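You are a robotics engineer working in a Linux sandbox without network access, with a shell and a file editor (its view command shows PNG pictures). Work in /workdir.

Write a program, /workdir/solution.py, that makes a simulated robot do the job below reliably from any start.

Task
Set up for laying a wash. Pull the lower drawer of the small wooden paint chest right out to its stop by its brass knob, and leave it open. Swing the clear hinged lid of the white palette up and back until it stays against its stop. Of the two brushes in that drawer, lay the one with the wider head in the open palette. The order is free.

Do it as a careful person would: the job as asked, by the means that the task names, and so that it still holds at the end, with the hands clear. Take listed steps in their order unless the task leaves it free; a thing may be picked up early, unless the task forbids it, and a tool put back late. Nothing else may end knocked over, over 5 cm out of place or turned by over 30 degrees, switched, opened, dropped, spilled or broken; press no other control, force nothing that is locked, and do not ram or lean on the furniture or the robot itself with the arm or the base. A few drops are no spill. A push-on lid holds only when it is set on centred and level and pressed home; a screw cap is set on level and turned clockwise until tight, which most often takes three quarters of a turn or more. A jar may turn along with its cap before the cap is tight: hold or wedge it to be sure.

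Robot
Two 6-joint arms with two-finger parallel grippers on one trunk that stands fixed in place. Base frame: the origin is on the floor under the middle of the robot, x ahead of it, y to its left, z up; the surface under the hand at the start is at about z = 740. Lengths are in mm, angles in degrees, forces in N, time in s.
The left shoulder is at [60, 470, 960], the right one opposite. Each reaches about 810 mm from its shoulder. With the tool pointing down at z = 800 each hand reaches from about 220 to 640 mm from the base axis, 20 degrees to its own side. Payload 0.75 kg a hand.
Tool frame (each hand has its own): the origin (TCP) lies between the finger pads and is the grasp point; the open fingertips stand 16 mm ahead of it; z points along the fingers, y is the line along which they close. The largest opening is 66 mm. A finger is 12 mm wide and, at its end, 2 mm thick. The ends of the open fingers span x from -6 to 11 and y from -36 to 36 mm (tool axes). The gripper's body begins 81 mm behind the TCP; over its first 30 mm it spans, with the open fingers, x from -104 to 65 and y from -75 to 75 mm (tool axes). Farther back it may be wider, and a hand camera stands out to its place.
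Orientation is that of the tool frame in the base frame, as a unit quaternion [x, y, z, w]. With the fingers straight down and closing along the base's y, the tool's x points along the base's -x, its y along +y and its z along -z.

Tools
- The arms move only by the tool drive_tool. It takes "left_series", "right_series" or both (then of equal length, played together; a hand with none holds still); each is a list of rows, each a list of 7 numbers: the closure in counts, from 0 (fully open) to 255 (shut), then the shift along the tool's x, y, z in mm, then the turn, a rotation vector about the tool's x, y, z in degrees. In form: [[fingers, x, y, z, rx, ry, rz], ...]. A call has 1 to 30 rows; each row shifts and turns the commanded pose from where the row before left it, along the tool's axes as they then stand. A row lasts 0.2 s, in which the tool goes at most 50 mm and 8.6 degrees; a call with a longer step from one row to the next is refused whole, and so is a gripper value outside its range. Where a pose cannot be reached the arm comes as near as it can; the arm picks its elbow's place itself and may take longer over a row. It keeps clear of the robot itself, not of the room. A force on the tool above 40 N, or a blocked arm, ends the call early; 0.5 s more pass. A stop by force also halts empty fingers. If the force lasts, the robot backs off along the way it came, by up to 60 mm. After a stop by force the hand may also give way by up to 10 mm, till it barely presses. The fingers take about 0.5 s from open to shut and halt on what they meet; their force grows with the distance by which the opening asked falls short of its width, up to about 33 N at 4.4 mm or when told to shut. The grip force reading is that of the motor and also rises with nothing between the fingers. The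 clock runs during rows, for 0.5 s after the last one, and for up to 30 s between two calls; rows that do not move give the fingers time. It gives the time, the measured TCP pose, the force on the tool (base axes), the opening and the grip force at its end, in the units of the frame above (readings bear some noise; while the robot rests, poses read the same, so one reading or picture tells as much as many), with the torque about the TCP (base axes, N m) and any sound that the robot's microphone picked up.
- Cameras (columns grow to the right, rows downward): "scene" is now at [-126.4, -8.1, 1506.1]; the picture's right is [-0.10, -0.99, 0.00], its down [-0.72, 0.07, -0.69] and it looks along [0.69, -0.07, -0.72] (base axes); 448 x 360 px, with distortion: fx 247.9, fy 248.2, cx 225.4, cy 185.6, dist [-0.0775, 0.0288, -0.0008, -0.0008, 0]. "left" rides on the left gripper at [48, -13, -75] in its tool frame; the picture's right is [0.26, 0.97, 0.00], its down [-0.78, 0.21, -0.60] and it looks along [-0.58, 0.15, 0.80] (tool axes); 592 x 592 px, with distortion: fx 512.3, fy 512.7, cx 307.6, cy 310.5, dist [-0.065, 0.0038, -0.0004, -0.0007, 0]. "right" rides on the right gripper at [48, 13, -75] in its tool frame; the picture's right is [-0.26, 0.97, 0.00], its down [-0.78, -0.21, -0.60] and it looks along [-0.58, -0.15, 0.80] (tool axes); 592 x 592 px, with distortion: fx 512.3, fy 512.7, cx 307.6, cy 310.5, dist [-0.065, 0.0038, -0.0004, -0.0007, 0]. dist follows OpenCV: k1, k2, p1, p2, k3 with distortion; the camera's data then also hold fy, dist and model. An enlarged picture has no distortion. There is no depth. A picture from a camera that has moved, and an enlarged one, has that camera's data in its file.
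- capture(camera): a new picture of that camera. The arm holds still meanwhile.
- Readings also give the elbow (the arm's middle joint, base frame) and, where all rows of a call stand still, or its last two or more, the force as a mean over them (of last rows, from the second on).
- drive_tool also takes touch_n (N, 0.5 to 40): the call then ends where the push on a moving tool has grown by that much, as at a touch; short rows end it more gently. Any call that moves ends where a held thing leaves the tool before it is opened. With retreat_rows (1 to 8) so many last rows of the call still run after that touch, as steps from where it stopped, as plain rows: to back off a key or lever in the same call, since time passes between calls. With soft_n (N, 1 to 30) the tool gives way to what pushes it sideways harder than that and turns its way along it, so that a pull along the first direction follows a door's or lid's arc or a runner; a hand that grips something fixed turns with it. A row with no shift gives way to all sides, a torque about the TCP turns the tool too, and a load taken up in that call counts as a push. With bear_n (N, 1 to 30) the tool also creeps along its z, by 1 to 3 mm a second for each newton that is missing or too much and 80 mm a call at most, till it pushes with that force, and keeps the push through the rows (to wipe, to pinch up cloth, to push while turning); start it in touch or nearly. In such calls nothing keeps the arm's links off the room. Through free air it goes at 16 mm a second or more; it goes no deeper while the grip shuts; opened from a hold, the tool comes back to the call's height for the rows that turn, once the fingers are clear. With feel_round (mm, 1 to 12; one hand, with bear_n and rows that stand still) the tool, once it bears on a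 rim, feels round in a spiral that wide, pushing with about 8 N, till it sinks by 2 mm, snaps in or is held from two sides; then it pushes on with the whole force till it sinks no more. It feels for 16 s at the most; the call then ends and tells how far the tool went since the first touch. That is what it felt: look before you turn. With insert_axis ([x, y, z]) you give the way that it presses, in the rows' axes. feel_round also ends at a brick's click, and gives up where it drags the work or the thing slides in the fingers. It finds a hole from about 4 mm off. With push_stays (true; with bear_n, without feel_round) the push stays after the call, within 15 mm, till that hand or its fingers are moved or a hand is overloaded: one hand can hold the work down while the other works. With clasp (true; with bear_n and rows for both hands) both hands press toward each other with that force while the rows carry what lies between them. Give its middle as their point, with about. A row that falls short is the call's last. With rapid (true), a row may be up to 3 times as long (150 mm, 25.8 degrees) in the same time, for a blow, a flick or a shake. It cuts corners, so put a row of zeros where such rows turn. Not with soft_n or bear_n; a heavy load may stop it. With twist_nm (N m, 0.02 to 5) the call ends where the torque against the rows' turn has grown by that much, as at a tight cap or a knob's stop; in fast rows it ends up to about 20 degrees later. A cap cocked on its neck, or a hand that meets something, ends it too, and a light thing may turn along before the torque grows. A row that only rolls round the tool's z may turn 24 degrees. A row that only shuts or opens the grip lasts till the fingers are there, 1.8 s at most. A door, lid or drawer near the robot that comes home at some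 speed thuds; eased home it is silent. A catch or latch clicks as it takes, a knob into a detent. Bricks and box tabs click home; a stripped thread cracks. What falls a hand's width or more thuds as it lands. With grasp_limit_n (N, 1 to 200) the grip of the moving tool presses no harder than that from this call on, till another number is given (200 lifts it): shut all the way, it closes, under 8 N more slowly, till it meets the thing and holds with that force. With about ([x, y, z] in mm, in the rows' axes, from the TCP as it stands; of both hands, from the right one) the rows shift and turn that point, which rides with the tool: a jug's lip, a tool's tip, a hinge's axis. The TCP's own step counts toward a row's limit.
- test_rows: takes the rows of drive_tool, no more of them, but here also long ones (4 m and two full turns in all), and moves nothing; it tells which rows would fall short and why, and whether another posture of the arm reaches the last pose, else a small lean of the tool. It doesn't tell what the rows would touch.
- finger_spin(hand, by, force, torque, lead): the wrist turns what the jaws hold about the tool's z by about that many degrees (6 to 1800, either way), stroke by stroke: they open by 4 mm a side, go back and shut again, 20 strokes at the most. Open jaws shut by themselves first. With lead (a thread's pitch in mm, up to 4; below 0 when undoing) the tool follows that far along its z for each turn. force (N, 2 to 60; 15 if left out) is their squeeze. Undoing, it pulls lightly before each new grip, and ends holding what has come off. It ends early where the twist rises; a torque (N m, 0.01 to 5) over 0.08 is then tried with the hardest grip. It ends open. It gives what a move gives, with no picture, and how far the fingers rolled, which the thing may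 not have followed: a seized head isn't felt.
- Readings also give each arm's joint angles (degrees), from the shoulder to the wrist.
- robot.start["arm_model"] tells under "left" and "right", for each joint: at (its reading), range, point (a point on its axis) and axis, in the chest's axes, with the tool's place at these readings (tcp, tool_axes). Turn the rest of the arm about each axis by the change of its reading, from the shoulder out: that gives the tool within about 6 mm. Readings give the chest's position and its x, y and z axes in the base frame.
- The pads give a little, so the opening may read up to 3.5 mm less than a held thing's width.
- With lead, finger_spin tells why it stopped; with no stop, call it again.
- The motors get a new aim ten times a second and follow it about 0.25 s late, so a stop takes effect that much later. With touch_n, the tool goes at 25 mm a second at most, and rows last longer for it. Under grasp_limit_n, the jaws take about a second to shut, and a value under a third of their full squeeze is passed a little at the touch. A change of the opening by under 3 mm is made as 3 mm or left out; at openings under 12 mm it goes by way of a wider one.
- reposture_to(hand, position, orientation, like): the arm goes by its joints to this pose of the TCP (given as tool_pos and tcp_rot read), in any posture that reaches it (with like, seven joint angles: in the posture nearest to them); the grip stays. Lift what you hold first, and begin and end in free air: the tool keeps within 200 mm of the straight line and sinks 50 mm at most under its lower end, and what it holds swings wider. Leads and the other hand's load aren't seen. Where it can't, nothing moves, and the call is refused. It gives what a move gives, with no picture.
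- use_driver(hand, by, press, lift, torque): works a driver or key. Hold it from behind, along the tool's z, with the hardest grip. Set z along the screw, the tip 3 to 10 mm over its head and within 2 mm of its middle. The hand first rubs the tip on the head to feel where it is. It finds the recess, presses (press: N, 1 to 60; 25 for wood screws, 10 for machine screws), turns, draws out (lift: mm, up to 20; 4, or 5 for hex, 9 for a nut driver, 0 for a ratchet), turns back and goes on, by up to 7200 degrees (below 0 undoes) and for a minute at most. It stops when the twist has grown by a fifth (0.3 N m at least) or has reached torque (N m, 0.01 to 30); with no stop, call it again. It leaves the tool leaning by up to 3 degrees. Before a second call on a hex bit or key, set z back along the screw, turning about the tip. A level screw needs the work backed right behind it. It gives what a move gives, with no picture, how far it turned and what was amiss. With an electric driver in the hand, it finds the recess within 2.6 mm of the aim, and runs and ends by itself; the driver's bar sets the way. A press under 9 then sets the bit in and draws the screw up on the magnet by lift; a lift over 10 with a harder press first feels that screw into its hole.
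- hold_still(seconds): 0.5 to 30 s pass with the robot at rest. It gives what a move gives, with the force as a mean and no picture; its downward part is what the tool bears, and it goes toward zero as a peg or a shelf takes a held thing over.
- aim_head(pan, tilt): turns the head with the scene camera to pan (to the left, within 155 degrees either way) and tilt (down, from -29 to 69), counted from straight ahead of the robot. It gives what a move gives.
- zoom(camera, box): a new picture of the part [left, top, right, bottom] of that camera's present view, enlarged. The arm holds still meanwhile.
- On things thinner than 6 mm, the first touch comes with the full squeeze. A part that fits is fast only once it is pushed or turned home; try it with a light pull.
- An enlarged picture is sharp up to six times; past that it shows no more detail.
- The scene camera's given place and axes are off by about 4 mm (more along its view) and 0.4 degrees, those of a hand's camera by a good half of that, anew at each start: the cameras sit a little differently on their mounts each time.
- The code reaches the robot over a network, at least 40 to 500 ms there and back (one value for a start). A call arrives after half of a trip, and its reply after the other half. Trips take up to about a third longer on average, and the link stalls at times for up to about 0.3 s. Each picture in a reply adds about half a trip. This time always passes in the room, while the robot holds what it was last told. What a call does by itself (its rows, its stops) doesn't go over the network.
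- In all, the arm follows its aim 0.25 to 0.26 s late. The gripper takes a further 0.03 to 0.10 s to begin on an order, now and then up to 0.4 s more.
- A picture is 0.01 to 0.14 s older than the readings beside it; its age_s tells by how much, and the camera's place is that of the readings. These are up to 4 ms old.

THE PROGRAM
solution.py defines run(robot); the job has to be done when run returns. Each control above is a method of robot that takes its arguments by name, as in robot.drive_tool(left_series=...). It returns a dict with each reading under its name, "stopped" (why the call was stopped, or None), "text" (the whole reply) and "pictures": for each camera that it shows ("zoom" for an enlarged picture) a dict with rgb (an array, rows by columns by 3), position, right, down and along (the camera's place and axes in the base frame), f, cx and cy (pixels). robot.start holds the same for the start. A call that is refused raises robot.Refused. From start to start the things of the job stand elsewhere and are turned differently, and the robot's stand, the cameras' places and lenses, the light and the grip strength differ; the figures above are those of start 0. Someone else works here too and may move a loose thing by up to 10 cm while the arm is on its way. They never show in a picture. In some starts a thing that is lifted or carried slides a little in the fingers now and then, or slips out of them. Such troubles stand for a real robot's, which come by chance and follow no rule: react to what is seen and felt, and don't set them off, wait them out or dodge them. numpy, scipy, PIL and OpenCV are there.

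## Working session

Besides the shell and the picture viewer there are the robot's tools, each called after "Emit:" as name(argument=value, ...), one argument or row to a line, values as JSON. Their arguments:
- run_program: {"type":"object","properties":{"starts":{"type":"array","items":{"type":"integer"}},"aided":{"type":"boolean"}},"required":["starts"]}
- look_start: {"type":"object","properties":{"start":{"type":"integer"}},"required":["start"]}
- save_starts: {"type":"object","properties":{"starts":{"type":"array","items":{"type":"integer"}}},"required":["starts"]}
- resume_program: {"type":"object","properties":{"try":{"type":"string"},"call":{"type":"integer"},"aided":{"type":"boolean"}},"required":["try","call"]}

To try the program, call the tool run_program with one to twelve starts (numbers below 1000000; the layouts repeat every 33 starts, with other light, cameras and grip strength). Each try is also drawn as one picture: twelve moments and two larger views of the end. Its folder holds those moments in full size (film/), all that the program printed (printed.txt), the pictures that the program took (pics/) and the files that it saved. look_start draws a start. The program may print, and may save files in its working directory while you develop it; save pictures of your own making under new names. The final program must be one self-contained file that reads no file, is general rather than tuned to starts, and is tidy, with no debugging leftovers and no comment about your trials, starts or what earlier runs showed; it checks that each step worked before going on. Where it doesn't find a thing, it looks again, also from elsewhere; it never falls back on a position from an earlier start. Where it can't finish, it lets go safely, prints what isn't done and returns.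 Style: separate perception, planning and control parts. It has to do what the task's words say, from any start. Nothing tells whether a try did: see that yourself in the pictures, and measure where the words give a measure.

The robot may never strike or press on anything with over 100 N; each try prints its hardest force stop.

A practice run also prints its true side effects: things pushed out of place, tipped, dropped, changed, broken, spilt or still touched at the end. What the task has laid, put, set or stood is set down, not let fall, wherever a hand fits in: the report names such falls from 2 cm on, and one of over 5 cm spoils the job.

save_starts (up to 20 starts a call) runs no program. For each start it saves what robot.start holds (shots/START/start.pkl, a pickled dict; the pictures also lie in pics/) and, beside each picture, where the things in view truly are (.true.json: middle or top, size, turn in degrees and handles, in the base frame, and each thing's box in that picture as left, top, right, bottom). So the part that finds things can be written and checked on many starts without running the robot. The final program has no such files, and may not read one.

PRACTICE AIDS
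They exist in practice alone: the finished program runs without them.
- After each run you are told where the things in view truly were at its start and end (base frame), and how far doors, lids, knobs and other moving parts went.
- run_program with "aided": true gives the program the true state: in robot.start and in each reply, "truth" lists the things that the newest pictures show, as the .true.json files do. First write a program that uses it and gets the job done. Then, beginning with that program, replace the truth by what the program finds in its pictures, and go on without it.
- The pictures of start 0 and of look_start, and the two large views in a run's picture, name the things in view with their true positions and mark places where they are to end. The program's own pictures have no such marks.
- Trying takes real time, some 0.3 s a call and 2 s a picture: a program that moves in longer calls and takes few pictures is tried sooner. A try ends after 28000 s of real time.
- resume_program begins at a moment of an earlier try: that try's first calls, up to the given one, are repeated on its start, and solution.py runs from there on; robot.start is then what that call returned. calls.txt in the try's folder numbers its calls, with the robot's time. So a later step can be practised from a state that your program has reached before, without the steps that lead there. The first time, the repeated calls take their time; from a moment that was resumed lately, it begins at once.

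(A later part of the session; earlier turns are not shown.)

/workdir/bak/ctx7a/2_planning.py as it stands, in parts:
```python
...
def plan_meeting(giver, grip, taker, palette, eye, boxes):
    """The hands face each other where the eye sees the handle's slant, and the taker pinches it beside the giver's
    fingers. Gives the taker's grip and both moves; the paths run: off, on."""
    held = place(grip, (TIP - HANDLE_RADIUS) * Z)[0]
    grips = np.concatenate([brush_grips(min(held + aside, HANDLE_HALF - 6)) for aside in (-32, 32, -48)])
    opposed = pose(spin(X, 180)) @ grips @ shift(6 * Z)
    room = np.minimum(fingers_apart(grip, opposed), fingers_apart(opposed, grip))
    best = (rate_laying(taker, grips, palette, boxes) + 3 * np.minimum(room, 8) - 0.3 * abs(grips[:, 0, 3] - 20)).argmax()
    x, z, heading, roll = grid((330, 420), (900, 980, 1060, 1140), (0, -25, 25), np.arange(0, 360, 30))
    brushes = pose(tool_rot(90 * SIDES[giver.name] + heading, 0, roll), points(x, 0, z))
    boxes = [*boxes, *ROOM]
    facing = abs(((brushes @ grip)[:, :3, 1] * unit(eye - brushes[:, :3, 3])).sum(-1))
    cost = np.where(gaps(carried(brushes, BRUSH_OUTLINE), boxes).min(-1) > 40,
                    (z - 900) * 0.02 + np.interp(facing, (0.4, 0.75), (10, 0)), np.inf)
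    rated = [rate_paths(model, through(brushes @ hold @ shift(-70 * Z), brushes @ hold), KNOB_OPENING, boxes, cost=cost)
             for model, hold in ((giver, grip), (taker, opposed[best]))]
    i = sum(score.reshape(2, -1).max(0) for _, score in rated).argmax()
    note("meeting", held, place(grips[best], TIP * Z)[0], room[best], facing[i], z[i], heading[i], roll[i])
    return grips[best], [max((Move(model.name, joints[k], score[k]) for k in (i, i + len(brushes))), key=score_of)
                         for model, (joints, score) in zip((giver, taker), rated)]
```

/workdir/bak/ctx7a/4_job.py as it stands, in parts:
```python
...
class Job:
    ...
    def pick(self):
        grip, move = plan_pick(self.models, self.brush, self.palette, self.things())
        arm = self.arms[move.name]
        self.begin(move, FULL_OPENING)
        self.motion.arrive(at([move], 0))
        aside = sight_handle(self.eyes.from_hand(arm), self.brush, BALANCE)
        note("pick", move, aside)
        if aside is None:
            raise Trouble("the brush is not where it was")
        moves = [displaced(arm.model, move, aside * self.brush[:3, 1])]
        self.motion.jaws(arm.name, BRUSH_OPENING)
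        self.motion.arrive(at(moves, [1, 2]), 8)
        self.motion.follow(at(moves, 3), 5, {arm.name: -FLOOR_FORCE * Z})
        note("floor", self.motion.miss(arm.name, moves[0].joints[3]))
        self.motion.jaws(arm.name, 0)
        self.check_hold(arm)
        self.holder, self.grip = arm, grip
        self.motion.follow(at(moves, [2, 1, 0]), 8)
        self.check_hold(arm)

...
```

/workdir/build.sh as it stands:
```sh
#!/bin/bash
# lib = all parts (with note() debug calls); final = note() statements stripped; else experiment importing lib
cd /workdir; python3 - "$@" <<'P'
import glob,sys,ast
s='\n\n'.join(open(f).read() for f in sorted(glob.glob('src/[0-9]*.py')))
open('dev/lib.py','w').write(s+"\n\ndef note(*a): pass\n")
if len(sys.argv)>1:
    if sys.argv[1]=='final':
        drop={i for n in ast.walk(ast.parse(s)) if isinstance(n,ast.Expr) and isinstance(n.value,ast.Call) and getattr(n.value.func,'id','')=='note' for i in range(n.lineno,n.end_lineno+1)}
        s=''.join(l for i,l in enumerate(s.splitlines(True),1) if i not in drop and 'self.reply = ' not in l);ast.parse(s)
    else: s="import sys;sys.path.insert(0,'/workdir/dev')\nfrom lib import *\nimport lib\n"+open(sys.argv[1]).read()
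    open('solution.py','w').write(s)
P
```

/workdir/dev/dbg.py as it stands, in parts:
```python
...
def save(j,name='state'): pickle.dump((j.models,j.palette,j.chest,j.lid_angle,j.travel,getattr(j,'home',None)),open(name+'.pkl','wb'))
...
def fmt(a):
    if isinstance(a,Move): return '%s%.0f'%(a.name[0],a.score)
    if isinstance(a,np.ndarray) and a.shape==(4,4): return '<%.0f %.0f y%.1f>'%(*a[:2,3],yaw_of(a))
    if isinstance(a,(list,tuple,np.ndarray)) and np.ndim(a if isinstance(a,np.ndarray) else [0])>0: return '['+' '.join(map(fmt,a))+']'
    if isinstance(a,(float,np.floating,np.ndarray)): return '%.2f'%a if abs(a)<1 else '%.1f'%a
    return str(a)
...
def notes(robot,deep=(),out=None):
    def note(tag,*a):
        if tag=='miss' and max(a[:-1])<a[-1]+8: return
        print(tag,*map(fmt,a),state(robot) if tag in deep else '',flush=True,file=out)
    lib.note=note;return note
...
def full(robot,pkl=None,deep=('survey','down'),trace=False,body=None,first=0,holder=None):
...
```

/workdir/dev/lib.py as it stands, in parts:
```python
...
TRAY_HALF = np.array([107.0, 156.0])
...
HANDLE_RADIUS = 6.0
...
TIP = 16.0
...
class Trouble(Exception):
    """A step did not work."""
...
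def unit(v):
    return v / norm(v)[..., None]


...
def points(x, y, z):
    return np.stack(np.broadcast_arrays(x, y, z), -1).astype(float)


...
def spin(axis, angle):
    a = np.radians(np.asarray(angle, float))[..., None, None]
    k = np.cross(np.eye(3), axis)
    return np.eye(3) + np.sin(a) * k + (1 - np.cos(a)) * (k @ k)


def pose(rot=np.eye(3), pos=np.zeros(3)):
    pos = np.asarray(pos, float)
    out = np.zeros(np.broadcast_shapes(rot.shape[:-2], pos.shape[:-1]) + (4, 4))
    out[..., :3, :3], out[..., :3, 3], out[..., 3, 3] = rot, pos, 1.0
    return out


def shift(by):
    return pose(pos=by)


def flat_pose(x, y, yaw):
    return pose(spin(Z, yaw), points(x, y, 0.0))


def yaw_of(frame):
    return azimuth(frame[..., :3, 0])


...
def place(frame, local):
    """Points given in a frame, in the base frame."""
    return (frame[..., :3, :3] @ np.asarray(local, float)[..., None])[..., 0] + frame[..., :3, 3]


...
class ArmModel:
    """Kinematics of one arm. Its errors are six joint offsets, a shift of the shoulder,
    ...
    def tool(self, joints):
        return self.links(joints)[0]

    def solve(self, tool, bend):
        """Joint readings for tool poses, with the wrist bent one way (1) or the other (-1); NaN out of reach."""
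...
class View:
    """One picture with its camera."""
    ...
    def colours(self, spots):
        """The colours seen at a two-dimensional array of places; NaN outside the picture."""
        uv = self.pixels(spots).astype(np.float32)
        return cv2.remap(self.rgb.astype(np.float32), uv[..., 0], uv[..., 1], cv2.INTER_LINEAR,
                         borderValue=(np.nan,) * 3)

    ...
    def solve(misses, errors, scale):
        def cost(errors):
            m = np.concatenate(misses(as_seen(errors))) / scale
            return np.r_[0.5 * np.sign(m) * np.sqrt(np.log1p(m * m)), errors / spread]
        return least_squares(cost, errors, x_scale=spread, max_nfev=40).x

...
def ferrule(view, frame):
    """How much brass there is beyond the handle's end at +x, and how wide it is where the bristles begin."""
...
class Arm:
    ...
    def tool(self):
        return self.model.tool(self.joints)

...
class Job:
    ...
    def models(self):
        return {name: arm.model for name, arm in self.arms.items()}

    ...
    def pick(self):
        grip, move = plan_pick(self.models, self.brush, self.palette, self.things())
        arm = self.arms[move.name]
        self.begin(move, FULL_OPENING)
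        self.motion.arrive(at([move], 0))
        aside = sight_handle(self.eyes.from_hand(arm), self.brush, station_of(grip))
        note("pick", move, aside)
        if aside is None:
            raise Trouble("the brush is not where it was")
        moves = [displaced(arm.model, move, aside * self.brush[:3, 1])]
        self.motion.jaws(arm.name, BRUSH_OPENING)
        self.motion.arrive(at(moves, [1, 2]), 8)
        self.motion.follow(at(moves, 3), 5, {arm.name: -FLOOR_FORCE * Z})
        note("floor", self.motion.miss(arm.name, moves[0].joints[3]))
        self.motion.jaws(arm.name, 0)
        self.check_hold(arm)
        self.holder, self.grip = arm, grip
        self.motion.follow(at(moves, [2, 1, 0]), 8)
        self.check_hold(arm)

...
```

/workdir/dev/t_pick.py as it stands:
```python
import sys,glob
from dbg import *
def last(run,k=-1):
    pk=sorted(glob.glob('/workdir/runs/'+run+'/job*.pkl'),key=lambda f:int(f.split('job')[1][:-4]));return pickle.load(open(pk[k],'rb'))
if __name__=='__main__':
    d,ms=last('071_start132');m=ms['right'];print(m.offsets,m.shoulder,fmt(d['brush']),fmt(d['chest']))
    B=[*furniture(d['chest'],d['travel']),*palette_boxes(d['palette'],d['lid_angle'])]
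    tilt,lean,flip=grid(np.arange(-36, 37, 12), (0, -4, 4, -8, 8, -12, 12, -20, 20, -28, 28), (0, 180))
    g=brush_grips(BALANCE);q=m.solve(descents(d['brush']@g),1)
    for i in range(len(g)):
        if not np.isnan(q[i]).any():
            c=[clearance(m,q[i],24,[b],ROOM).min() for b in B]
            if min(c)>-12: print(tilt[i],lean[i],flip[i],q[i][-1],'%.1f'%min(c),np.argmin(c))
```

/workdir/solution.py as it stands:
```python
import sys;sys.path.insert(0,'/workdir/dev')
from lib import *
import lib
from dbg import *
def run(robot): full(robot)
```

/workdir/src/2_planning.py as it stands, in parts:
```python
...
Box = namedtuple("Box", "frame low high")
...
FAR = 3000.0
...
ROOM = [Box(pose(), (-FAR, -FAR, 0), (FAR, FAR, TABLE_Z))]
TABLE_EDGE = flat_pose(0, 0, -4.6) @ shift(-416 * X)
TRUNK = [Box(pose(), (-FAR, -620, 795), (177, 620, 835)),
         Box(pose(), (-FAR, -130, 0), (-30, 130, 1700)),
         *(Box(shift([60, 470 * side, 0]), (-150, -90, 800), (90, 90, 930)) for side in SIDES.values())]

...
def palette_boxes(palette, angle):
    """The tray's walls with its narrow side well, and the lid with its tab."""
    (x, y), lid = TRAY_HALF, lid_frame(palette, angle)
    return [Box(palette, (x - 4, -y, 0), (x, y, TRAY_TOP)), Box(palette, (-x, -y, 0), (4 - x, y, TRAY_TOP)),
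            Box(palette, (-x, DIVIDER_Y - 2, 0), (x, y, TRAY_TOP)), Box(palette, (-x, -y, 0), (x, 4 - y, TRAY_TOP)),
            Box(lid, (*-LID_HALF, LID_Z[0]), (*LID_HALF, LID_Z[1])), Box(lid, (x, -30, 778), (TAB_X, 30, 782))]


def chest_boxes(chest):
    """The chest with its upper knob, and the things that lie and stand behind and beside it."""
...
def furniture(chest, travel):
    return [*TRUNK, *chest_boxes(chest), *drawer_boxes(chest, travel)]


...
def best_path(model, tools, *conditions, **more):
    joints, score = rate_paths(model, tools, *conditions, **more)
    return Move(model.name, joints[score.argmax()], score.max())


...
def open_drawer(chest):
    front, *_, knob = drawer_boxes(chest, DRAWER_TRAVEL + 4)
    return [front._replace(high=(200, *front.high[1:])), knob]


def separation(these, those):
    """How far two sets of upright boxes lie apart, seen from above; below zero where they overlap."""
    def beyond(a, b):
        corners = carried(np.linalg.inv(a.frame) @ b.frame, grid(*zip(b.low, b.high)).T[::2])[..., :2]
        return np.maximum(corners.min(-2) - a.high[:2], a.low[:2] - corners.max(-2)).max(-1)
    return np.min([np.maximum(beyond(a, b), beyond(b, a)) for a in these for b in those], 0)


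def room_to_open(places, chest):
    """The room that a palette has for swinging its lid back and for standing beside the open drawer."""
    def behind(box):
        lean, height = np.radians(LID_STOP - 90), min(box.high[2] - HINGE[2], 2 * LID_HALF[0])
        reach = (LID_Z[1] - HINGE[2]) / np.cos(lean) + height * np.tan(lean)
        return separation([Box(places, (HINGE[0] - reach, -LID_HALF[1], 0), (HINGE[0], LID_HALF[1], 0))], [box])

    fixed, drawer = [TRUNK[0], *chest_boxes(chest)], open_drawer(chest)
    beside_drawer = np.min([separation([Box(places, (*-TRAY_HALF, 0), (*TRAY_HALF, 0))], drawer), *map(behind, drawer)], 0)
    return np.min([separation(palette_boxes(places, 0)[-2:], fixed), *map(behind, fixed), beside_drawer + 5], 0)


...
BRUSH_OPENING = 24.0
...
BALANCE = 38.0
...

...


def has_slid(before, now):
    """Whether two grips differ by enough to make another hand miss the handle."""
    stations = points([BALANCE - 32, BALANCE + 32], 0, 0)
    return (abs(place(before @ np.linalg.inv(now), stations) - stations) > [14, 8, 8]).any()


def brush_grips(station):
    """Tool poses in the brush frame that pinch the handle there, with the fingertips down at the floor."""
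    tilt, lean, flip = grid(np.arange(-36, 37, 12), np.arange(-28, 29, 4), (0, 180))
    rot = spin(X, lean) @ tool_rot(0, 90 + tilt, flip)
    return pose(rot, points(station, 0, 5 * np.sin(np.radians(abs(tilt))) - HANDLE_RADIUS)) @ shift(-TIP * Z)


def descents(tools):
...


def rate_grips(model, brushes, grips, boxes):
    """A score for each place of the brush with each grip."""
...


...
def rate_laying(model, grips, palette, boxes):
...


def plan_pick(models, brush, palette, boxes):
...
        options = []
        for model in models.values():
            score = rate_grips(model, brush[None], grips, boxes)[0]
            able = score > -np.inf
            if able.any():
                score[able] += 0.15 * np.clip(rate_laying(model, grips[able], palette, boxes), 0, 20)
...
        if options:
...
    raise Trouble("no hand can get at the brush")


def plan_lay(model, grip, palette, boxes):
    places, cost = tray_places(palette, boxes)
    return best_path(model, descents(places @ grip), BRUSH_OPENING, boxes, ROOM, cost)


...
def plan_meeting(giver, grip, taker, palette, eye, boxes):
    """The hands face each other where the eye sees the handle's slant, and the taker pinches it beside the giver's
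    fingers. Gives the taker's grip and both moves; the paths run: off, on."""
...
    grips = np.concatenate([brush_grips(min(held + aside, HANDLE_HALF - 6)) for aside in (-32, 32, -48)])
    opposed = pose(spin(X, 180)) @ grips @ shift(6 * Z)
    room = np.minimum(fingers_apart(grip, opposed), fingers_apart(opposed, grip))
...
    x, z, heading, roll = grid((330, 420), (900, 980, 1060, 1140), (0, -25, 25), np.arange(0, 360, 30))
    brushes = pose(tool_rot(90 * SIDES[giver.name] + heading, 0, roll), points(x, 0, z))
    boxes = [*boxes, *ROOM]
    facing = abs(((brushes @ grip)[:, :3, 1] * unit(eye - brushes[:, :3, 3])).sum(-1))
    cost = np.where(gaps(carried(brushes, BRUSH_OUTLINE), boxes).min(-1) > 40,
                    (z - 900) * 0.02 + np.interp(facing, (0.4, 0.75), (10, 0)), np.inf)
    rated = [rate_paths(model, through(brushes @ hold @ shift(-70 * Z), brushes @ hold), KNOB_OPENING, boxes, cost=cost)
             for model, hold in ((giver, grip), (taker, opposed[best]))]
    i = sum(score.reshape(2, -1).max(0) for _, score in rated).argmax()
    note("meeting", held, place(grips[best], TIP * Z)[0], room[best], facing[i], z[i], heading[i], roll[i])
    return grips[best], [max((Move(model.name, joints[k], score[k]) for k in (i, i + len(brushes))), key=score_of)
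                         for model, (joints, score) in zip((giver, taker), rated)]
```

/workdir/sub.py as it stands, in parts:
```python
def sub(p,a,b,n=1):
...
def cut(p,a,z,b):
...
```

```bash
cd /workdir && cat > /tmp/p.py <<'EOF'
import sys; sys.path.insert(0,'/workdir')
from sub import *
sub(P,"(0, -4, 4, -8, 8, -12, 12, -20, 20, -28, 28), (0, 180))","np.arange(-28, 29, 4), (0, 180))")
cut(P,"def plan_pick(","def plan_lay(",'''def plan_pick(models, brush, palette, boxes):
    """The grip, as near the brush's balance as may be, and the way down to it.
    A grip that also serves to lay the brush in the tray is preferred."""
    for aside in (0, 15, -15, 30, -30, -50):
        grips = brush_grips(BALANCE + aside)
        options = []
        for model in models.values():
            score = rate_grips(model, brush[None], grips, boxes)[0]
            able = score > -np.inf
            if able.any():
                score[able] += 0.15 * np.clip(rate_laying(model, grips[able], palette, boxes), 0, 20)
                options.append((score.max(), grips[score.argmax()], model))
        if options:
            _, grip, model = max(options, key=lambda option: option[0])
            return grip, best_path(model, descents(brush @ grip), BRUSH_OPENING, boxes, ROOM)
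    raise Trouble("no hand can get at the brush")


''')
sub(P,'''def has_slid(before, now):''','''def station_of(grip):
    return place(grip, (TIP - HANDLE_RADIUS) * Z)[..., 0]


def has_slid(before, now):''')
sub(P,"    held = place(grip, (TIP - HANDLE_RADIUS) * Z)[0]\n","    held = station_of(grip)\n")
sub(P,"0.3 * abs(grips[:, 0, 3] - 20)","0.3 * abs(station_of(grips) - 20)")
sub(J,"self.brush, BALANCE)","self.brush, station_of(grip))")
EOF
grep -q station_of src/2_planning.py || python3 /tmp/p.py; ./build.sh; cat > dev/t_pick2.py <<'EOF'
from t_pick import *
import time
for run in sys.argv[1:]:
    d,ms=last(run);B=[*furniture(d['chest'],155),*palette_boxes(d['palette'],109)];c=d['chest']
    if run[-3:]=='132': print(place(np.linalg.inv(c),d['brush'][:3,3]))
    t=time.time()
    for x in (-105,-90,-75,-60,-45,-30,-15):
        o=[]
        for y in (-40,0,30,60,95):
            b=c@pose(spin(Z,-90),[x,y,762])
            try: g,m=plan_pick(ms,b,d['palette'],B);o.append('%4s/%-3.0f'%(fmt(m),station_of(g)))
            except Trouble: o.append('   -    ')
        print(run,x,*o)
    print((time.time()-t)/35)
EOF
cd dev; python3 t_pick2.py 071_start132 071_start130 071_start125 071_start126
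```

```text
[-53.4  82.  762. ]
071_start132 -105    -        -        -        -        -    
071_start132 -90    -        -        -        -        -    
071_start132 -75  r-4/38   r-5/40   r-5/40   r-6/40   r-8/55 
071_start132 -60   r5/38    r5/39    r4/39    r4/39    r1/55 
071_start132 -45   r7/38    r6/38    r3/39    r2/39  r-14/54 
071_start132 -30    -        -        -        -        -    
071_start132 -15    -        -        -        -        -    
0.261608042035784
071_start130 -105    -        -        -        -        -    
071_start130 -90    -        -        -        -        -    
071_start130 -75  r-7/38   r-6/40   r-7/40  r-10/40  r-13/55 
071_start130 -60   r5/39    r4/39    r4/40    r2/40   r-1/40 
071_start130 -45   r6/38    r3/38    r1/39   r-3/38   r-9/39 
071_start130 -30    -        -        -        -        -    
071_start130 -15    -        -        -        -        -    
0.17234599249703544
071_start125 -105    -        -        -        -        -    
071_start125 -90    -        -        -        -        -    
071_start125 -75   r7/38    r6/38    r5/40    r2/38    r1/40 
071_start125 -60  r10/38   r10/38    r8/39    r7/38    r7/39 
071_start125 -45   r8/38    r8/38    r8/38    r8/38    r7/38 
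071_start125 -30    -        -        -        -        -    
071_start125 -15    -        -        -        -        -    
0.46589446749005997
071_start126 -105    -        -        -        -        -    
071_start126 -90    -        -        -        -        -    
071_start126 -75   r7/38    r7/38    r5/40    r6/37    r7/38 
071_start126 -60  r10/38   r10/38    r7/39    r9/37   r10/38 
071_start126 -45   r8/38    r8/38    r9/38    r9/38    r9/38 
071_start126 -30    -        -        -        -        -    
071_start126 -15    -        -        -        -        -    
0.5184374332427979
```

```bash
cd /workdir; cd dev; python3 - <<'EOF'
import glob,re
from lib import *
n=0
for f in sorted(glob.glob('/workdir/runs/*/notes.txt')):
    c=None;seen=[]
    for l in open(f):
        m=re.findall(r'<(-?\d+) (-?\d+) y(-?[\d.]+)>',l)
        if l.startswith('survey') and len(m)>1: c=flat_pose(*map(float,m[1]))
        if l.startswith('brush 756') and len(m)>1 and c is not None:
            b=np.linalg.inv(c)@flat_pose(*map(float,m[0]));seen.append((int(b[0,3]),int(b[1,3]),int(yaw_of(b))))
    if seen:
        n+=1
        odd=[s for s in dict.fromkeys(seen) if abs(s[0]+61)>9 or abs(s[1]-30)>14 or abs(s[2]+90)>6]
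        if odd: print(f[14:-10],odd[:4])
print(n)
EOF
```

```text
070_start117 [(-67, 46, -79), (-69, 57, -79)]
071_start132 [(-54, 82, -89)]
43
```

```bash
cd /workdir && cat > dev/e_res.py <<'EOF'
from dbg import *
def run(robot): full(robot,'071_start132/job207.pkl')
EOF
./build.sh dev/e_res.py
```

```text
(no output)
```

Emit:
resume_program(
  try="runs/071_start132",
  call=207,
  aided=true,
)

```text
start 132: the program ran to its end; ended at 682 s after 48 calls; force stops 0; side effects: none; picture: runs/072_start132/film.png
truly, at the start (base frame, mm): lower paint drawer middle [835.0, -290.0, 769.0], slid to 0.0 (shut 0.0, open 155.0); palette lid middle [444.0, -77.0, 784.0], turned to -0.0 degrees (shut 0.0, open 109.0); palette middle [447.0, -77.0, 756.0], turned 175.0 degrees
truly, at the end (base frame, mm): lower paint drawer middle [677.0, -304.0, 769.0], slid to 154.0 (shut 0.0, open 155.0); palette lid middle [576.0, -124.0, 853.0], turned to 109.0 degrees (shut 0.0, open 109.0); wide wash brush middle [413.0, -41.0, 751.0], turned -111.0 degrees; palette middle [408.0, -59.0, 756.0], turned 159.0 degrees
truly, parts that move: lower paint drawer slides from 0 (shut) to 155 (open) mm: 0 at the start, 0 to 155 on the way, 154 at the end; palette lid turns from 0 (shut) to 109 (open) degrees: -0 at the start, -0 to 109 on the way, 109 at the end; upper paint drawer slides from 0 (shut) to 155 (open) mm: 0 at the start, 0 to 0 on the way, 0 at the end
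Done.
```

```bash
cd /workdir && grep -v "^confirm\|^share\|^travel" runs/072_start132/notes.txt | head -40 | cut -c1-200
```

```text
clear 132.2 
stop 158.0 157.0 
survey <415 -59 y159.2> <731 -299 y5.0> 109.0 158.0 #5 T[408 -59 756 y159.0 t0 lid 109.0 dr 155.0]
brush 756.0 [<670 -222 y-84.0> 23.4] [<713 -282 y-84.0> 13.4] 
sight 0.33 0.00 
pick r-8 0.50 
floor [-1.3 -0.82 3.5] 
hold right 9.1 
hold right 9.1 
lay r24 
hold right 9.1 
down [-0.31 -1.4 2.3] T[409 -59 756 y159.0 t0 lid 109.0 dr 154.0]
clear 131.4 
stop 157.0 157.0 
survey <415 -59 y159.2> <731 -299 y5.0> 109.0 157.0 #42 T[408 -59 756 y159.0 t0 lid 109.0 dr 154.0]
brush 756.0 [<714 -281 y-82.0> 14.0] 
brush 744.0 [<432 -10 y-112.0> 32.6] 
```

```bash
cd /workdir; cp src/* bak/ctx7a/; cat build.sh; ./build.sh final; wc -l solution.py; awk 'length>120{print FILENAME":"FNR": "$0}' src/*.py; python3 -m pyflakes solution.py 2>&1 | head; python3 - <<'EOF'
import ast,re,collections
s=open('solution.py').read();t=ast.parse(s)
names=collections.Counter(re.findall(r'[A-Za-z_]\w*',s))
defs=[n.name for n in ast.walk(t) if isinstance(n,(ast.FunctionDef,ast.ClassDef))]+[x.id for n in t.body if isinstance(n,ast.Assign) for x in ast.walk(n.targets[0]) if isinstance(x,ast.Name)]
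print([d for d in defs if names[d]<2], 'note' in names, re.findall('#.*',s)[:0])
EOF
```

```text
#!/bin/bash
# lib = all parts (with note() debug calls); final = note() statements stripped; else experiment importing lib
cd /workdir; python3 - "$@" <<'P'
import glob,sys,ast
s='\n\n'.join(open(f).read() for f in sorted(glob.glob('src/[0-9]*.py')))
open('dev/lib.py','w').write(s+"\n\ndef note(*a): pass\n")
if len(sys.argv)>1:
    if sys.argv[1]=='final':
        drop={i for n in ast.walk(ast.parse(s)) if isinstance(n,ast.Expr) and isinstance(n.value,ast.Call) and getattr(n.value.func,'id','')=='note' for i in range(n.lineno,n.end_lineno+1)}
        s=''.join(l for i,l in enumerate(s.splitlines(True),1) if i not in drop and 'self.reply = ' not in l);ast.parse(s)
    else: s="import sys;sys.path.insert(0,'/workdir/dev')\nfrom lib import *\nimport lib\n"+open(sys.argv[1]).read()
    open('solution.py','w').write(s)
P
1811 solution.py
src/1_perception.py:295:     knob = (brass[:, 24:-24] - np.maximum(brass[:, :-48], brass[:, 48:])) * (np.minimum(red[:, :-48], red[:, 48:]) > 0.06)
src/1_perception.py:355:         return unit(shape) @ unit(thickness) + 0.3 * np.clip(ferrule(view, line @ flat_pose(x, 0, 90 - 90 * end))[0], 0, 0.08)
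src/2_planning.py:182:             tools = shift(points(0, 0, [0, 0, up])) @ model.tool(joints) @ shift(points(0, 0, [-back / 2, -back, -back]))
src/2_planning.py:366:     beside_drawer = np.min([separation([Box(places, (*-TRAY_HALF, 0), (*TRAY_HALF, 0))], drawer), *map(behind, drawer)], 0)
src/2_planning.py:554:     best = (rate_laying(taker, grips, palette, boxes) + 3 * np.minimum(room, 8) - 0.3 * abs(station_of(grips) - 20)).argmax()
python3.13: No module named pyflakes
[] False []
```

```bash
cd /workdir && cat > /tmp/p.py <<'EOF'
import sys; sys.path.insert(0,'/workdir')
from sub import *
sub(V,'''    knob = (brass[:, 24:-24] - np.maximum(brass[:, :-48], brass[:, 48:])) * (np.minimum(red[:, :-48], red[:, 48:]) > 0.06)
''','''    in_wood = np.minimum(red[:, :-48], red[:, 48:]) > 0.06
    knob = (brass[:, 24:-24] - np.maximum(brass[:, :-48], brass[:, 48:])) * in_wood
''')
sub(V,'''        return unit(shape) @ unit(thickness) + 0.3 * np.clip(ferrule(view, line @ flat_pose(x, 0, 90 - 90 * end))[0], 0, 0.08)
''','''        brass, _ = ferrule(view, line @ flat_pose(x, 0, 90 - 90 * end))
        return unit(shape) @ unit(thickness) + 0.3 * np.clip(brass, 0, 0.08)
''')
sub(P,'''            tools = shift(points(0, 0, [0, 0, up])) @ model.tool(joints) @ shift(points(0, 0, [-back / 2, -back, -back]))
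            path = model.solve(tools, np.sign(joints[4]))
''','''            backed = model.tool(joints) @ shift(points(0, 0, [-back / 2, -back, -back]))
            path = model.solve(shift(points(0, 0, [0, 0, up])) @ backed, np.sign(joints[4]))
''')
sub(P,'''    fixed, drawer = [TRUNK[0], *chest_boxes(chest)], open_drawer(chest)
    beside_drawer = np.min([separation([Box(places, (*-TRAY_HALF, 0), (*TRAY_HALF, 0))], drawer), *map(behind, drawer)], 0)
''','''    fixed, drawer = [DECK, *chest_boxes(chest)], open_drawer(chest)
    trays = Box(places, (*-TRAY_HALF, 0), (*TRAY_HALF, 0))
    beside_drawer = np.min([separation([trays], drawer), *map(behind, drawer)], 0)
''')
sub(P,'''TRUNK = [Box(pose(), (-FAR, -620, 795), (177, 620, 835)),
         Box(pose(), (-FAR, -130, 0), (-30, 130, 1700)),
''','''DECK = Box(pose(), (-FAR, -620, 795), (177, 620, 835))
TRUNK = [DECK, Box(pose(), (-FAR, -130, 0), (-30, 130, 1700)),
''')
sub(P,'''    best = (rate_laying(taker, grips, palette, boxes) + 3 * np.minimum(room, 8) - 0.3 * abs(station_of(grips) - 20)).argmax()
''','''    safety = 3 * np.minimum(room, 8) - 0.3 * abs(station_of(grips) - 20)
    best = (rate_laying(taker, grips, palette, boxes) + safety).argmax()
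''')
EOF
grep -q "^DECK" src/2_planning.py || python3 /tmp/p.py; ./build.sh final; awk 'length>120' solution.py; python3 -c "import solution"; cp solution.py bak/solution_ctx7a.py
```

```text
(no output)
```

Emit:
run_program(
  starts=[136,137,139,142,143,144,145,147,148,149,150,151],
)

```text
start 136: the program ran to its end; ended at 744 s after 259 calls; force stops 0; side effects: none; picture: runs/073_start136/film.png
truly, at the start (base frame, mm): lower paint drawer middle [785.0, -290.0, 769.0], slid to 0.0 (shut 0.0, open 155.0); palette lid middle [336.0, 19.0, 784.0], turned to -0.0 degrees (shut 0.0, open 109.0); palette middle [339.0, 19.0, 756.0], turned -178.0 degrees
truly, at the end (base frame, mm): lower paint drawer middle [627.0, -305.0, 769.0], slid to 154.7 (shut 0.0, open 155.0); palette lid middle [533.0, 93.0, 853.0], turned to 109.0 degrees (shut 0.0, open 109.0); wide wash brush middle [358.0, 39.0, 751.0], turned -66.0 degrees; palette middle [368.0, 20.0, 756.0], turned -156.0 degrees
truly, parts that move: lower paint drawer slides from 0 (shut) to 155 (open) mm: 0 at the start, 0 to 155 on the way, 154.7 at the end; palette lid turns from 0 (shut) to 109 (open) degrees: -0 at the start, -0 to 109 on the way, 109 at the end; upper paint drawer slides from 0 (shut) to 155 (open) mm: 0 at the start, 0 to 0 on the way, 0 at the end
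Done.

start 137: the program ran to its end; ended at 839 s after 300 calls; force stops 0; side effects: none; picture: runs/073_start137/film.png
truly, at the start (base frame, mm): lower paint drawer middle [684.0, -241.0, 769.0], slid to 0.0 (shut 0.0, open 155.0); palette lid middle [397.0, 212.0, 784.0], turned to -0.0 degrees (shut 0.0, open 109.0); palette middle [396.0, 215.0, 756.0], turned -65.0 degrees
truly, at the end (base frame, mm): lower paint drawer middle [527.0, -257.0, 769.0], slid to 154.9 (shut 0.0, open 155.0); palette lid middle [352.0, 382.0, 853.0], turned to 109.0 degrees (shut 0.0, open 109.0); wide wash brush middle [384.0, 199.0, 750.0], turned 164.0 degrees; palette middle [404.0, 209.0, 756.0], turned -73.0 degrees
truly, parts that move: lower paint drawer slides from 0 (shut) to 155 (open) mm: 0 at the start, 0 to 155 on the way, 154.9 at the end; palette lid turns from 0 (shut) to 109 (open) degrees: -0 at the start, -0 to 109 on the way, 109 at the end; upper paint drawer slides from 0 (shut) to 155 (open) mm: 0 at the start, 0 to 0 on the way, 0 at the end
Done.

start 139: the program ran to its end; ended at 954 s after 343 calls; force stops 0; side effects: none; picture: runs/073_start139/film.png
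truly, at the start (base frame, mm): lower paint drawer middle [784.0, -191.0, 769.0], slid to 0.0 (shut 0.0, open 155.0); palette lid middle [405.0, 184.0, 784.0], turned to -0.0 degrees (shut 0.0, open 109.0); palette middle [405.0, 181.0, 756.0], turned 90.0 degrees
truly, at the end (base frame, mm): lower paint drawer middle [624.0, -208.0, 769.0], slid to 155.0 (shut 0.0, open 155.0); palette lid middle [466.0, -25.0, 853.0], turned to 109.0 degrees (shut 0.0, open 109.0); wide wash brush middle [424.0, 147.0, 750.0], turned 168.0 degrees; palette middle [398.0, 142.0, 756.0], turned 112.0 degrees
truly, parts that move: lower paint drawer slides from 0 (shut) to 155 (open) mm: 0 at the start, 0 to 155 on the way, 155 at the end; palette lid turns from 0 (shut) to 109 (open) degrees: -0 at the start, -0 to 109 on the way, 109 at the end; upper paint drawer slides from 0 (shut) to 155 (open) mm: 0 at the start, 0 to 0 on the way, 0 at the end
Done.

start 142: the program ran to its end; ended at 710 s after 244 calls; force stops 0; side effects: none; picture: runs/073_start142/film.png
truly, at the start (base frame, mm): lower paint drawer middle [834.0, -241.0, 769.0], slid to 0.0 (shut 0.0, open 155.0); palette lid middle [451.0, -10.0, 784.0], turned to -0.0 degrees (shut 0.0, open 109.0); palette middle [450.0, -7.0, 756.0], turned -70.0 degrees
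truly, at the end (base frame, mm): lower paint drawer middle [678.0, -255.0, 769.0], slid to 154.9 (shut 0.0, open 155.0); palette lid middle [380.0, 164.0, 853.0], turned to 109.0 degrees (shut 0.0, open 109.0); wide wash brush middle [432.0, -8.0, 750.0], turned -7.0 degrees; palette middle [451.0, -1.0, 756.0], turned -67.0 degrees
truly, parts that move: lower paint drawer slides from 0 (shut) to 155 (open) mm: 0 at the start, 0 to 155 on the way, 154.9 at the end; palette lid turns from 0 (shut) to 109 (open) degrees: -0 at the start, -0 to 109 on the way, 109 at the end; upper paint drawer slides from 0 (shut) to 155 (open) mm: 0 at the start, 0 to 0 on the way, 0 at the end
Done.

start 143: the program ran to its end; ended at 989 s after 323 calls; force stops 0; side effects: none; picture: runs/073_start143/film.png
truly, at the start (base frame, mm): lower paint drawer middle [835.0, -240.0, 769.0], slid to 0.0 (shut 0.0, open 155.0); palette lid middle [508.0, 198.0, 784.0], turned to -0.0 degrees (shut 0.0, open 109.0); palette middle [508.0, 201.0, 756.0], turned -87.0 degrees
truly, at the end (base frame, mm): lower paint drawer middle [677.0, -256.0, 769.0], slid to 154.9 (shut 0.0, open 155.0); palette lid middle [510.0, 344.0, 853.0], turned to 109.0 degrees (shut 0.0, open 109.0); wide wash brush middle [502.0, 162.0, 750.0], turned -30.0 degrees; palette middle [515.0, 164.0, 756.0], turned -88.0 degrees
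truly, parts that move: lower paint drawer slides from 0 (shut) to 155 (open) mm: 0 at the start, 0 to 155 on the way, 154.9 at the end; palette lid turns from 0 (shut) to 109 (open) degrees: -0 at the start, -0 to 109 on the way, 109 at the end; upper paint drawer slides from 0 (shut) to 155 (open) mm: 0 at the start, 0 to 0 on the way, 0 at the end
Trouble: the palette does not lie as it did
Done.

start 144: the program ran to its end; ended at 660 s after 249 calls; force stops 0; side effects: none; picture: runs/073_start144/film.png
truly, at the start (base frame, mm): lower paint drawer middle [734.0, -291.0, 769.0], slid to 0.0 (shut 0.0, open 155.0); palette lid middle [394.0, 142.0, 784.0], turned to -0.0 degrees (shut 0.0, open 109.0); palette middle [397.0, 143.0, 756.0], turned -161.0 degrees
truly, at the end (base frame, mm): lower paint drawer middle [576.0, -305.0, 769.0], slid to 154.7 (shut 0.0, open 155.0); palette lid middle [567.0, 204.0, 853.0], turned to 109.0 degrees (shut 0.0, open 109.0); wide wash brush middle [393.0, 158.0, 752.0], turned 140.0 degrees; palette middle [398.0, 142.0, 756.0], turned -160.0 degrees
truly, parts that move: lower paint drawer slides from 0 (shut) to 155 (open) mm: 0 at the start, 0 to 155 on the way, 154.7 at the end; palette lid turns from 0 (shut) to 109 (open) degrees: -0 at the start, -0 to 109 on the way, 109 at the end; upper paint drawer slides from 0 (shut) to 155 (open) mm: 0 at the start, 0 to 0 on the way, 0 at the end
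Done.

start 145: the program ran to its end; ended at 654 s after 255 calls; force stops 0; side effects: none; picture: runs/073_start145/film.png
truly, at the start (base frame, mm): lower paint drawer middle [734.0, -191.0, 769.0], slid to 0.0 (shut 0.0, open 155.0); palette lid middle [390.0, 104.0, 784.0], turned to -0.0 degrees (shut 0.0, open 109.0); palette middle [387.0, 103.0, 756.0], turned 32.0 degrees
truly, at the end (base frame, mm): lower paint drawer middle [580.0, -204.0, 769.0], slid to 153.2 (shut 0.0, open 155.0); palette lid middle [217.0, 103.0, 853.0], turned to 109.0 degrees (shut 0.0, open 109.0); wide wash brush middle [371.0, 118.0, 750.0], turned -94.0 degrees; palette middle [394.0, 135.0, 756.0], turned 10.0 degrees
truly, parts that move: lower paint drawer slides from 0 (shut) to 155 (open) mm: 0 at the start, 0 to 155 on the way, 153.2 at the end; palette lid turns from 0 (shut) to 109 (open) degrees: -0 at the start, -0 to 109 on the way, 109 at the end; upper paint drawer slides from 0 (shut) to 155 (open) mm: 0 at the start, 0 to 0 on the way, 0 at the end
Done.

start 147: the program ran to its end; ended at 752 s after 266 calls; force stops 0; side effects: none; picture: runs/073_start147/film.png
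truly, at the start (base frame, mm): lower paint drawer middle [784.0, -191.0, 769.0], slid to 0.0 (shut 0.0, open 155.0); palette lid middle [414.0, 217.0, 784.0], turned to -0.0 degrees (shut 0.0, open 109.0); palette middle [416.0, 220.0, 756.0], turned -128.0 degrees
truly, at the end (base frame, mm): lower paint drawer middle [627.0, -206.0, 769.0], slid to 153.6 (shut 0.0, open 155.0); palette lid middle [522.0, 365.0, 853.0], turned to 109.0 degrees (shut 0.0, open 109.0); wide wash brush middle [399.0, 232.0, 750.0], turned 141.0 degrees; palette middle [415.0, 220.0, 756.0], turned -126.0 degrees
truly, parts that move: lower paint drawer slides from 0 (shut) to 155 (open) mm: 0 at the start, 0 to 155 on the way, 153.6 at the end; palette lid turns from 0 (shut) to 109 (open) degrees: -0 at the start, -0 to 109 on the way, 109 at the end; upper paint drawer slides from 0 (shut) to 155 (open) mm: 0 at the start, 0 to 0 on the way, 0 at the end
Done.

start 148: the program ran to its end; ended at 824 s after 297 calls; force stops 1, the hardest at 40 N; side effects: none; picture: runs/073_start148/film.png
truly, at the start (base frame, mm): lower paint drawer middle [784.0, -241.0, 769.0], slid to 0.0 (shut 0.0, open 155.0); palette lid middle [403.0, 29.0, 784.0], turned to -0.0 degrees (shut 0.0, open 109.0); palette middle [404.0, 32.0, 756.0], turned -110.0 degrees
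truly, at the end (base frame, mm): lower paint drawer middle [630.0, -255.0, 769.0], slid to 153.3 (shut 0.0, open 155.0); palette lid middle [502.0, 203.0, 853.0], turned to 109.0 degrees (shut 0.0, open 109.0); wide wash brush middle [380.0, 66.0, 750.0], turned -65.0 degrees; palette middle [398.0, 57.0, 756.0], turned -125.0 degrees
truly, parts that move: lower paint drawer slides from 0 (shut) to 155 (open) mm: 0 at the start, 0 to 155 on the way, 153.3 at the end; palette lid turns from 0 (shut) to 109 (open) degrees: -0 at the start, -0 to 109 on the way, 109 at the end; upper paint drawer slides from 0 (shut) to 155 (open) mm: 0 at the start, 0 to 0 on the way, 0 at the end
Trouble: stopped in row 6 (left hand): the force on the tool passed its limit at 40 N (the readings are from after the stop); the commanded pose is now the measured one
Done.

start 149: the program ran to its end; ended at 936 s after 335 calls; force stops 0; side effects: none; picture: runs/073_start149/film.png
truly, at the start (base frame, mm): lower paint drawer middle [785.0, -340.0, 769.0], slid to 0.0 (shut 0.0, open 155.0); palette lid middle [380.0, 41.0, 784.0], turned to -0.0 degrees (shut 0.0, open 109.0); palette middle [380.0, 44.0, 756.0], turned -93.0 degrees
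truly, at the end (base frame, mm): lower paint drawer middle [627.0, -354.0, 769.0], slid to 154.6 (shut 0.0, open 155.0); palette lid middle [463.0, 163.0, 853.0], turned to 109.0 degrees (shut 0.0, open 109.0); wide wash brush middle [374.0, 13.0, 751.0], turned -34.0 degrees; palette middle [389.0, -1.0, 756.0], turned -114.0 degrees
truly, parts that move: lower paint drawer slides from 0 (shut) to 155 (open) mm: 0 at the start, 0 to 155 on the way, 154.6 at the end; palette lid turns from 0 (shut) to 109 (open) degrees: -0 at the start, -0 to 109 on the way, 109 at the end; upper paint drawer slides from 0 (shut) to 155 (open) mm: 0 at the start, 0 to 0 on the way, 0 at the end; easel frame turns from 0 (shut) to 7 (open) degrees: 0 at the start, 0 to 0 on the way, 0 at the end
Trouble: a hand is held up on its way
Done.

start 150: the program ran to its end; ended at 597 s after 224 calls; force stops 0; side effects: none; picture: runs/073_start150/film.png
truly, at the start (base frame, mm): lower paint drawer middle [734.0, -291.0, 769.0], slid to 0.0 (shut 0.0, open 155.0); palette lid middle [468.0, 75.0, 784.0], turned to -0.0 degrees (shut 0.0, open 109.0); palette middle [471.0, 76.0, 756.0], turned -173.0 degrees
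truly, at the end (base frame, mm): lower paint drawer middle [580.0, -304.0, 769.0], slid to 153.3 (shut 0.0, open 155.0); palette lid middle [649.0, 99.0, 853.0], turned to 109.0 degrees (shut 0.0, open 109.0); wide wash brush middle [444.0, 89.0, 751.0], turned -100.0 degrees; palette middle [471.0, 75.0, 756.0], turned -172.0 degrees
truly, parts that move: lower paint drawer slides from 0 (shut) to 155 (open) mm: 0 at the start, 0 to 155 on the way, 153.3 at the end; palette lid turns from 0 (shut) to 109 (open) degrees: -0 at the start, -0 to 109 on the way, 109 at the end; upper paint drawer slides from 0 (shut) to 155 (open) mm: 0 at the start, 0 to 0 on the way, 0 at the end
Done.

start 151: the program ran to its end; ended at 684 s after 256 calls; force stops 0; side effects: none; picture: runs/073_start151/film.png
truly, at the start (base frame, mm): lower paint drawer middle [784.0, -291.0, 769.0], slid to 0.0 (shut 0.0, open 155.0); palette lid middle [461.0, 19.0, 784.0], turned to -0.0 degrees (shut 0.0, open 109.0); palette middle [458.0, 18.0, 756.0], turned 28.0 degrees
truly, at the end (base frame, mm): lower paint drawer middle [628.0, -305.0, 769.0], slid to 154.0 (shut 0.0, open 155.0); palette lid middle [296.0, -62.0, 853.0], turned to 109.0 degrees (shut 0.0, open 109.0); wide wash brush middle [433.0, 2.0, 750.0], turned -71.0 degrees; palette middle [450.0, 31.0, 756.0], turned 31.0 degrees
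truly, parts that move: lower paint drawer slides from 0 (shut) to 155 (open) mm: 0 at the start, 0 to 155 on the way, 154 at the end; palette lid turns from 0 (shut) to 109 (open) degrees: -0 at the start, -0 to 109 on the way, 109 at the end; upper paint drawer slides from 0 (shut) to 155 (open) mm: 0 at the start, 0 to 0 on the way, 0 at the end; easel frame turns from 0 (shut) to 7 (open) degrees: 0 at the start, 0 to 0 on the way, 0 at the end
Done.
```

```bash
cd /workdir; ls -d runs/052*; cat > dev/t_tab.py <<'EOF'
from t_pick import *
import json,os
from PIL import Image
def load(p):
    d=json.load(open(p+'.json'));d['rgb']=np.array(Image.open(p+'.png').convert('RGB'));return d
ims=[]
for run in ('071_start126','071_start132'):
    d,ms=last(run,2)
    for f in sorted(glob.glob('/workdir/runs/'+run+'/pics/0*_left.png'))[1:7]:
        v=View(load(f[:-4]));m=ms['left'];n=ArmModel('left')
        cam=pose(np.array([[0.26,0.97,0],[-0.78,0.21,-0.6],[-0.58,0.15,0.8]]).T,[48,-13,-75]);u,_,vt=np.linalg.svd(cam[:3,:3]);cam[:3,:3]=u@vt
        q=n.solve(v.pose@np.linalg.inv(cam),1)
        v.pose=m.tool(q)@m.mount@np.linalg.inv(n.tool(q))@v.pose
        im=np.nan_to_num(v.colours(place(d['palette'],points(np.arange(140,95,-.25)[:,None],np.arange(-50,50,.25),780)))).astype(np.uint8)
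        im=np.clip(im*1.6,0,255).astype(np.uint8)
        for y in (80,320): im[::8,y]=(255,0,0)
        im[52,::8]=(255,0,0);im[112,::8]=(255,0,0)
        ims.append(im)
Image.fromarray(np.vstack([np.hstack(ims[i:i+3]) for i in range(0,12,3)])).save('/workdir/v/m.png')
EOF
./build.sh; cd dev; python3 t_tab.py
```

```text
runs/052_start35
runs/052_start6
```

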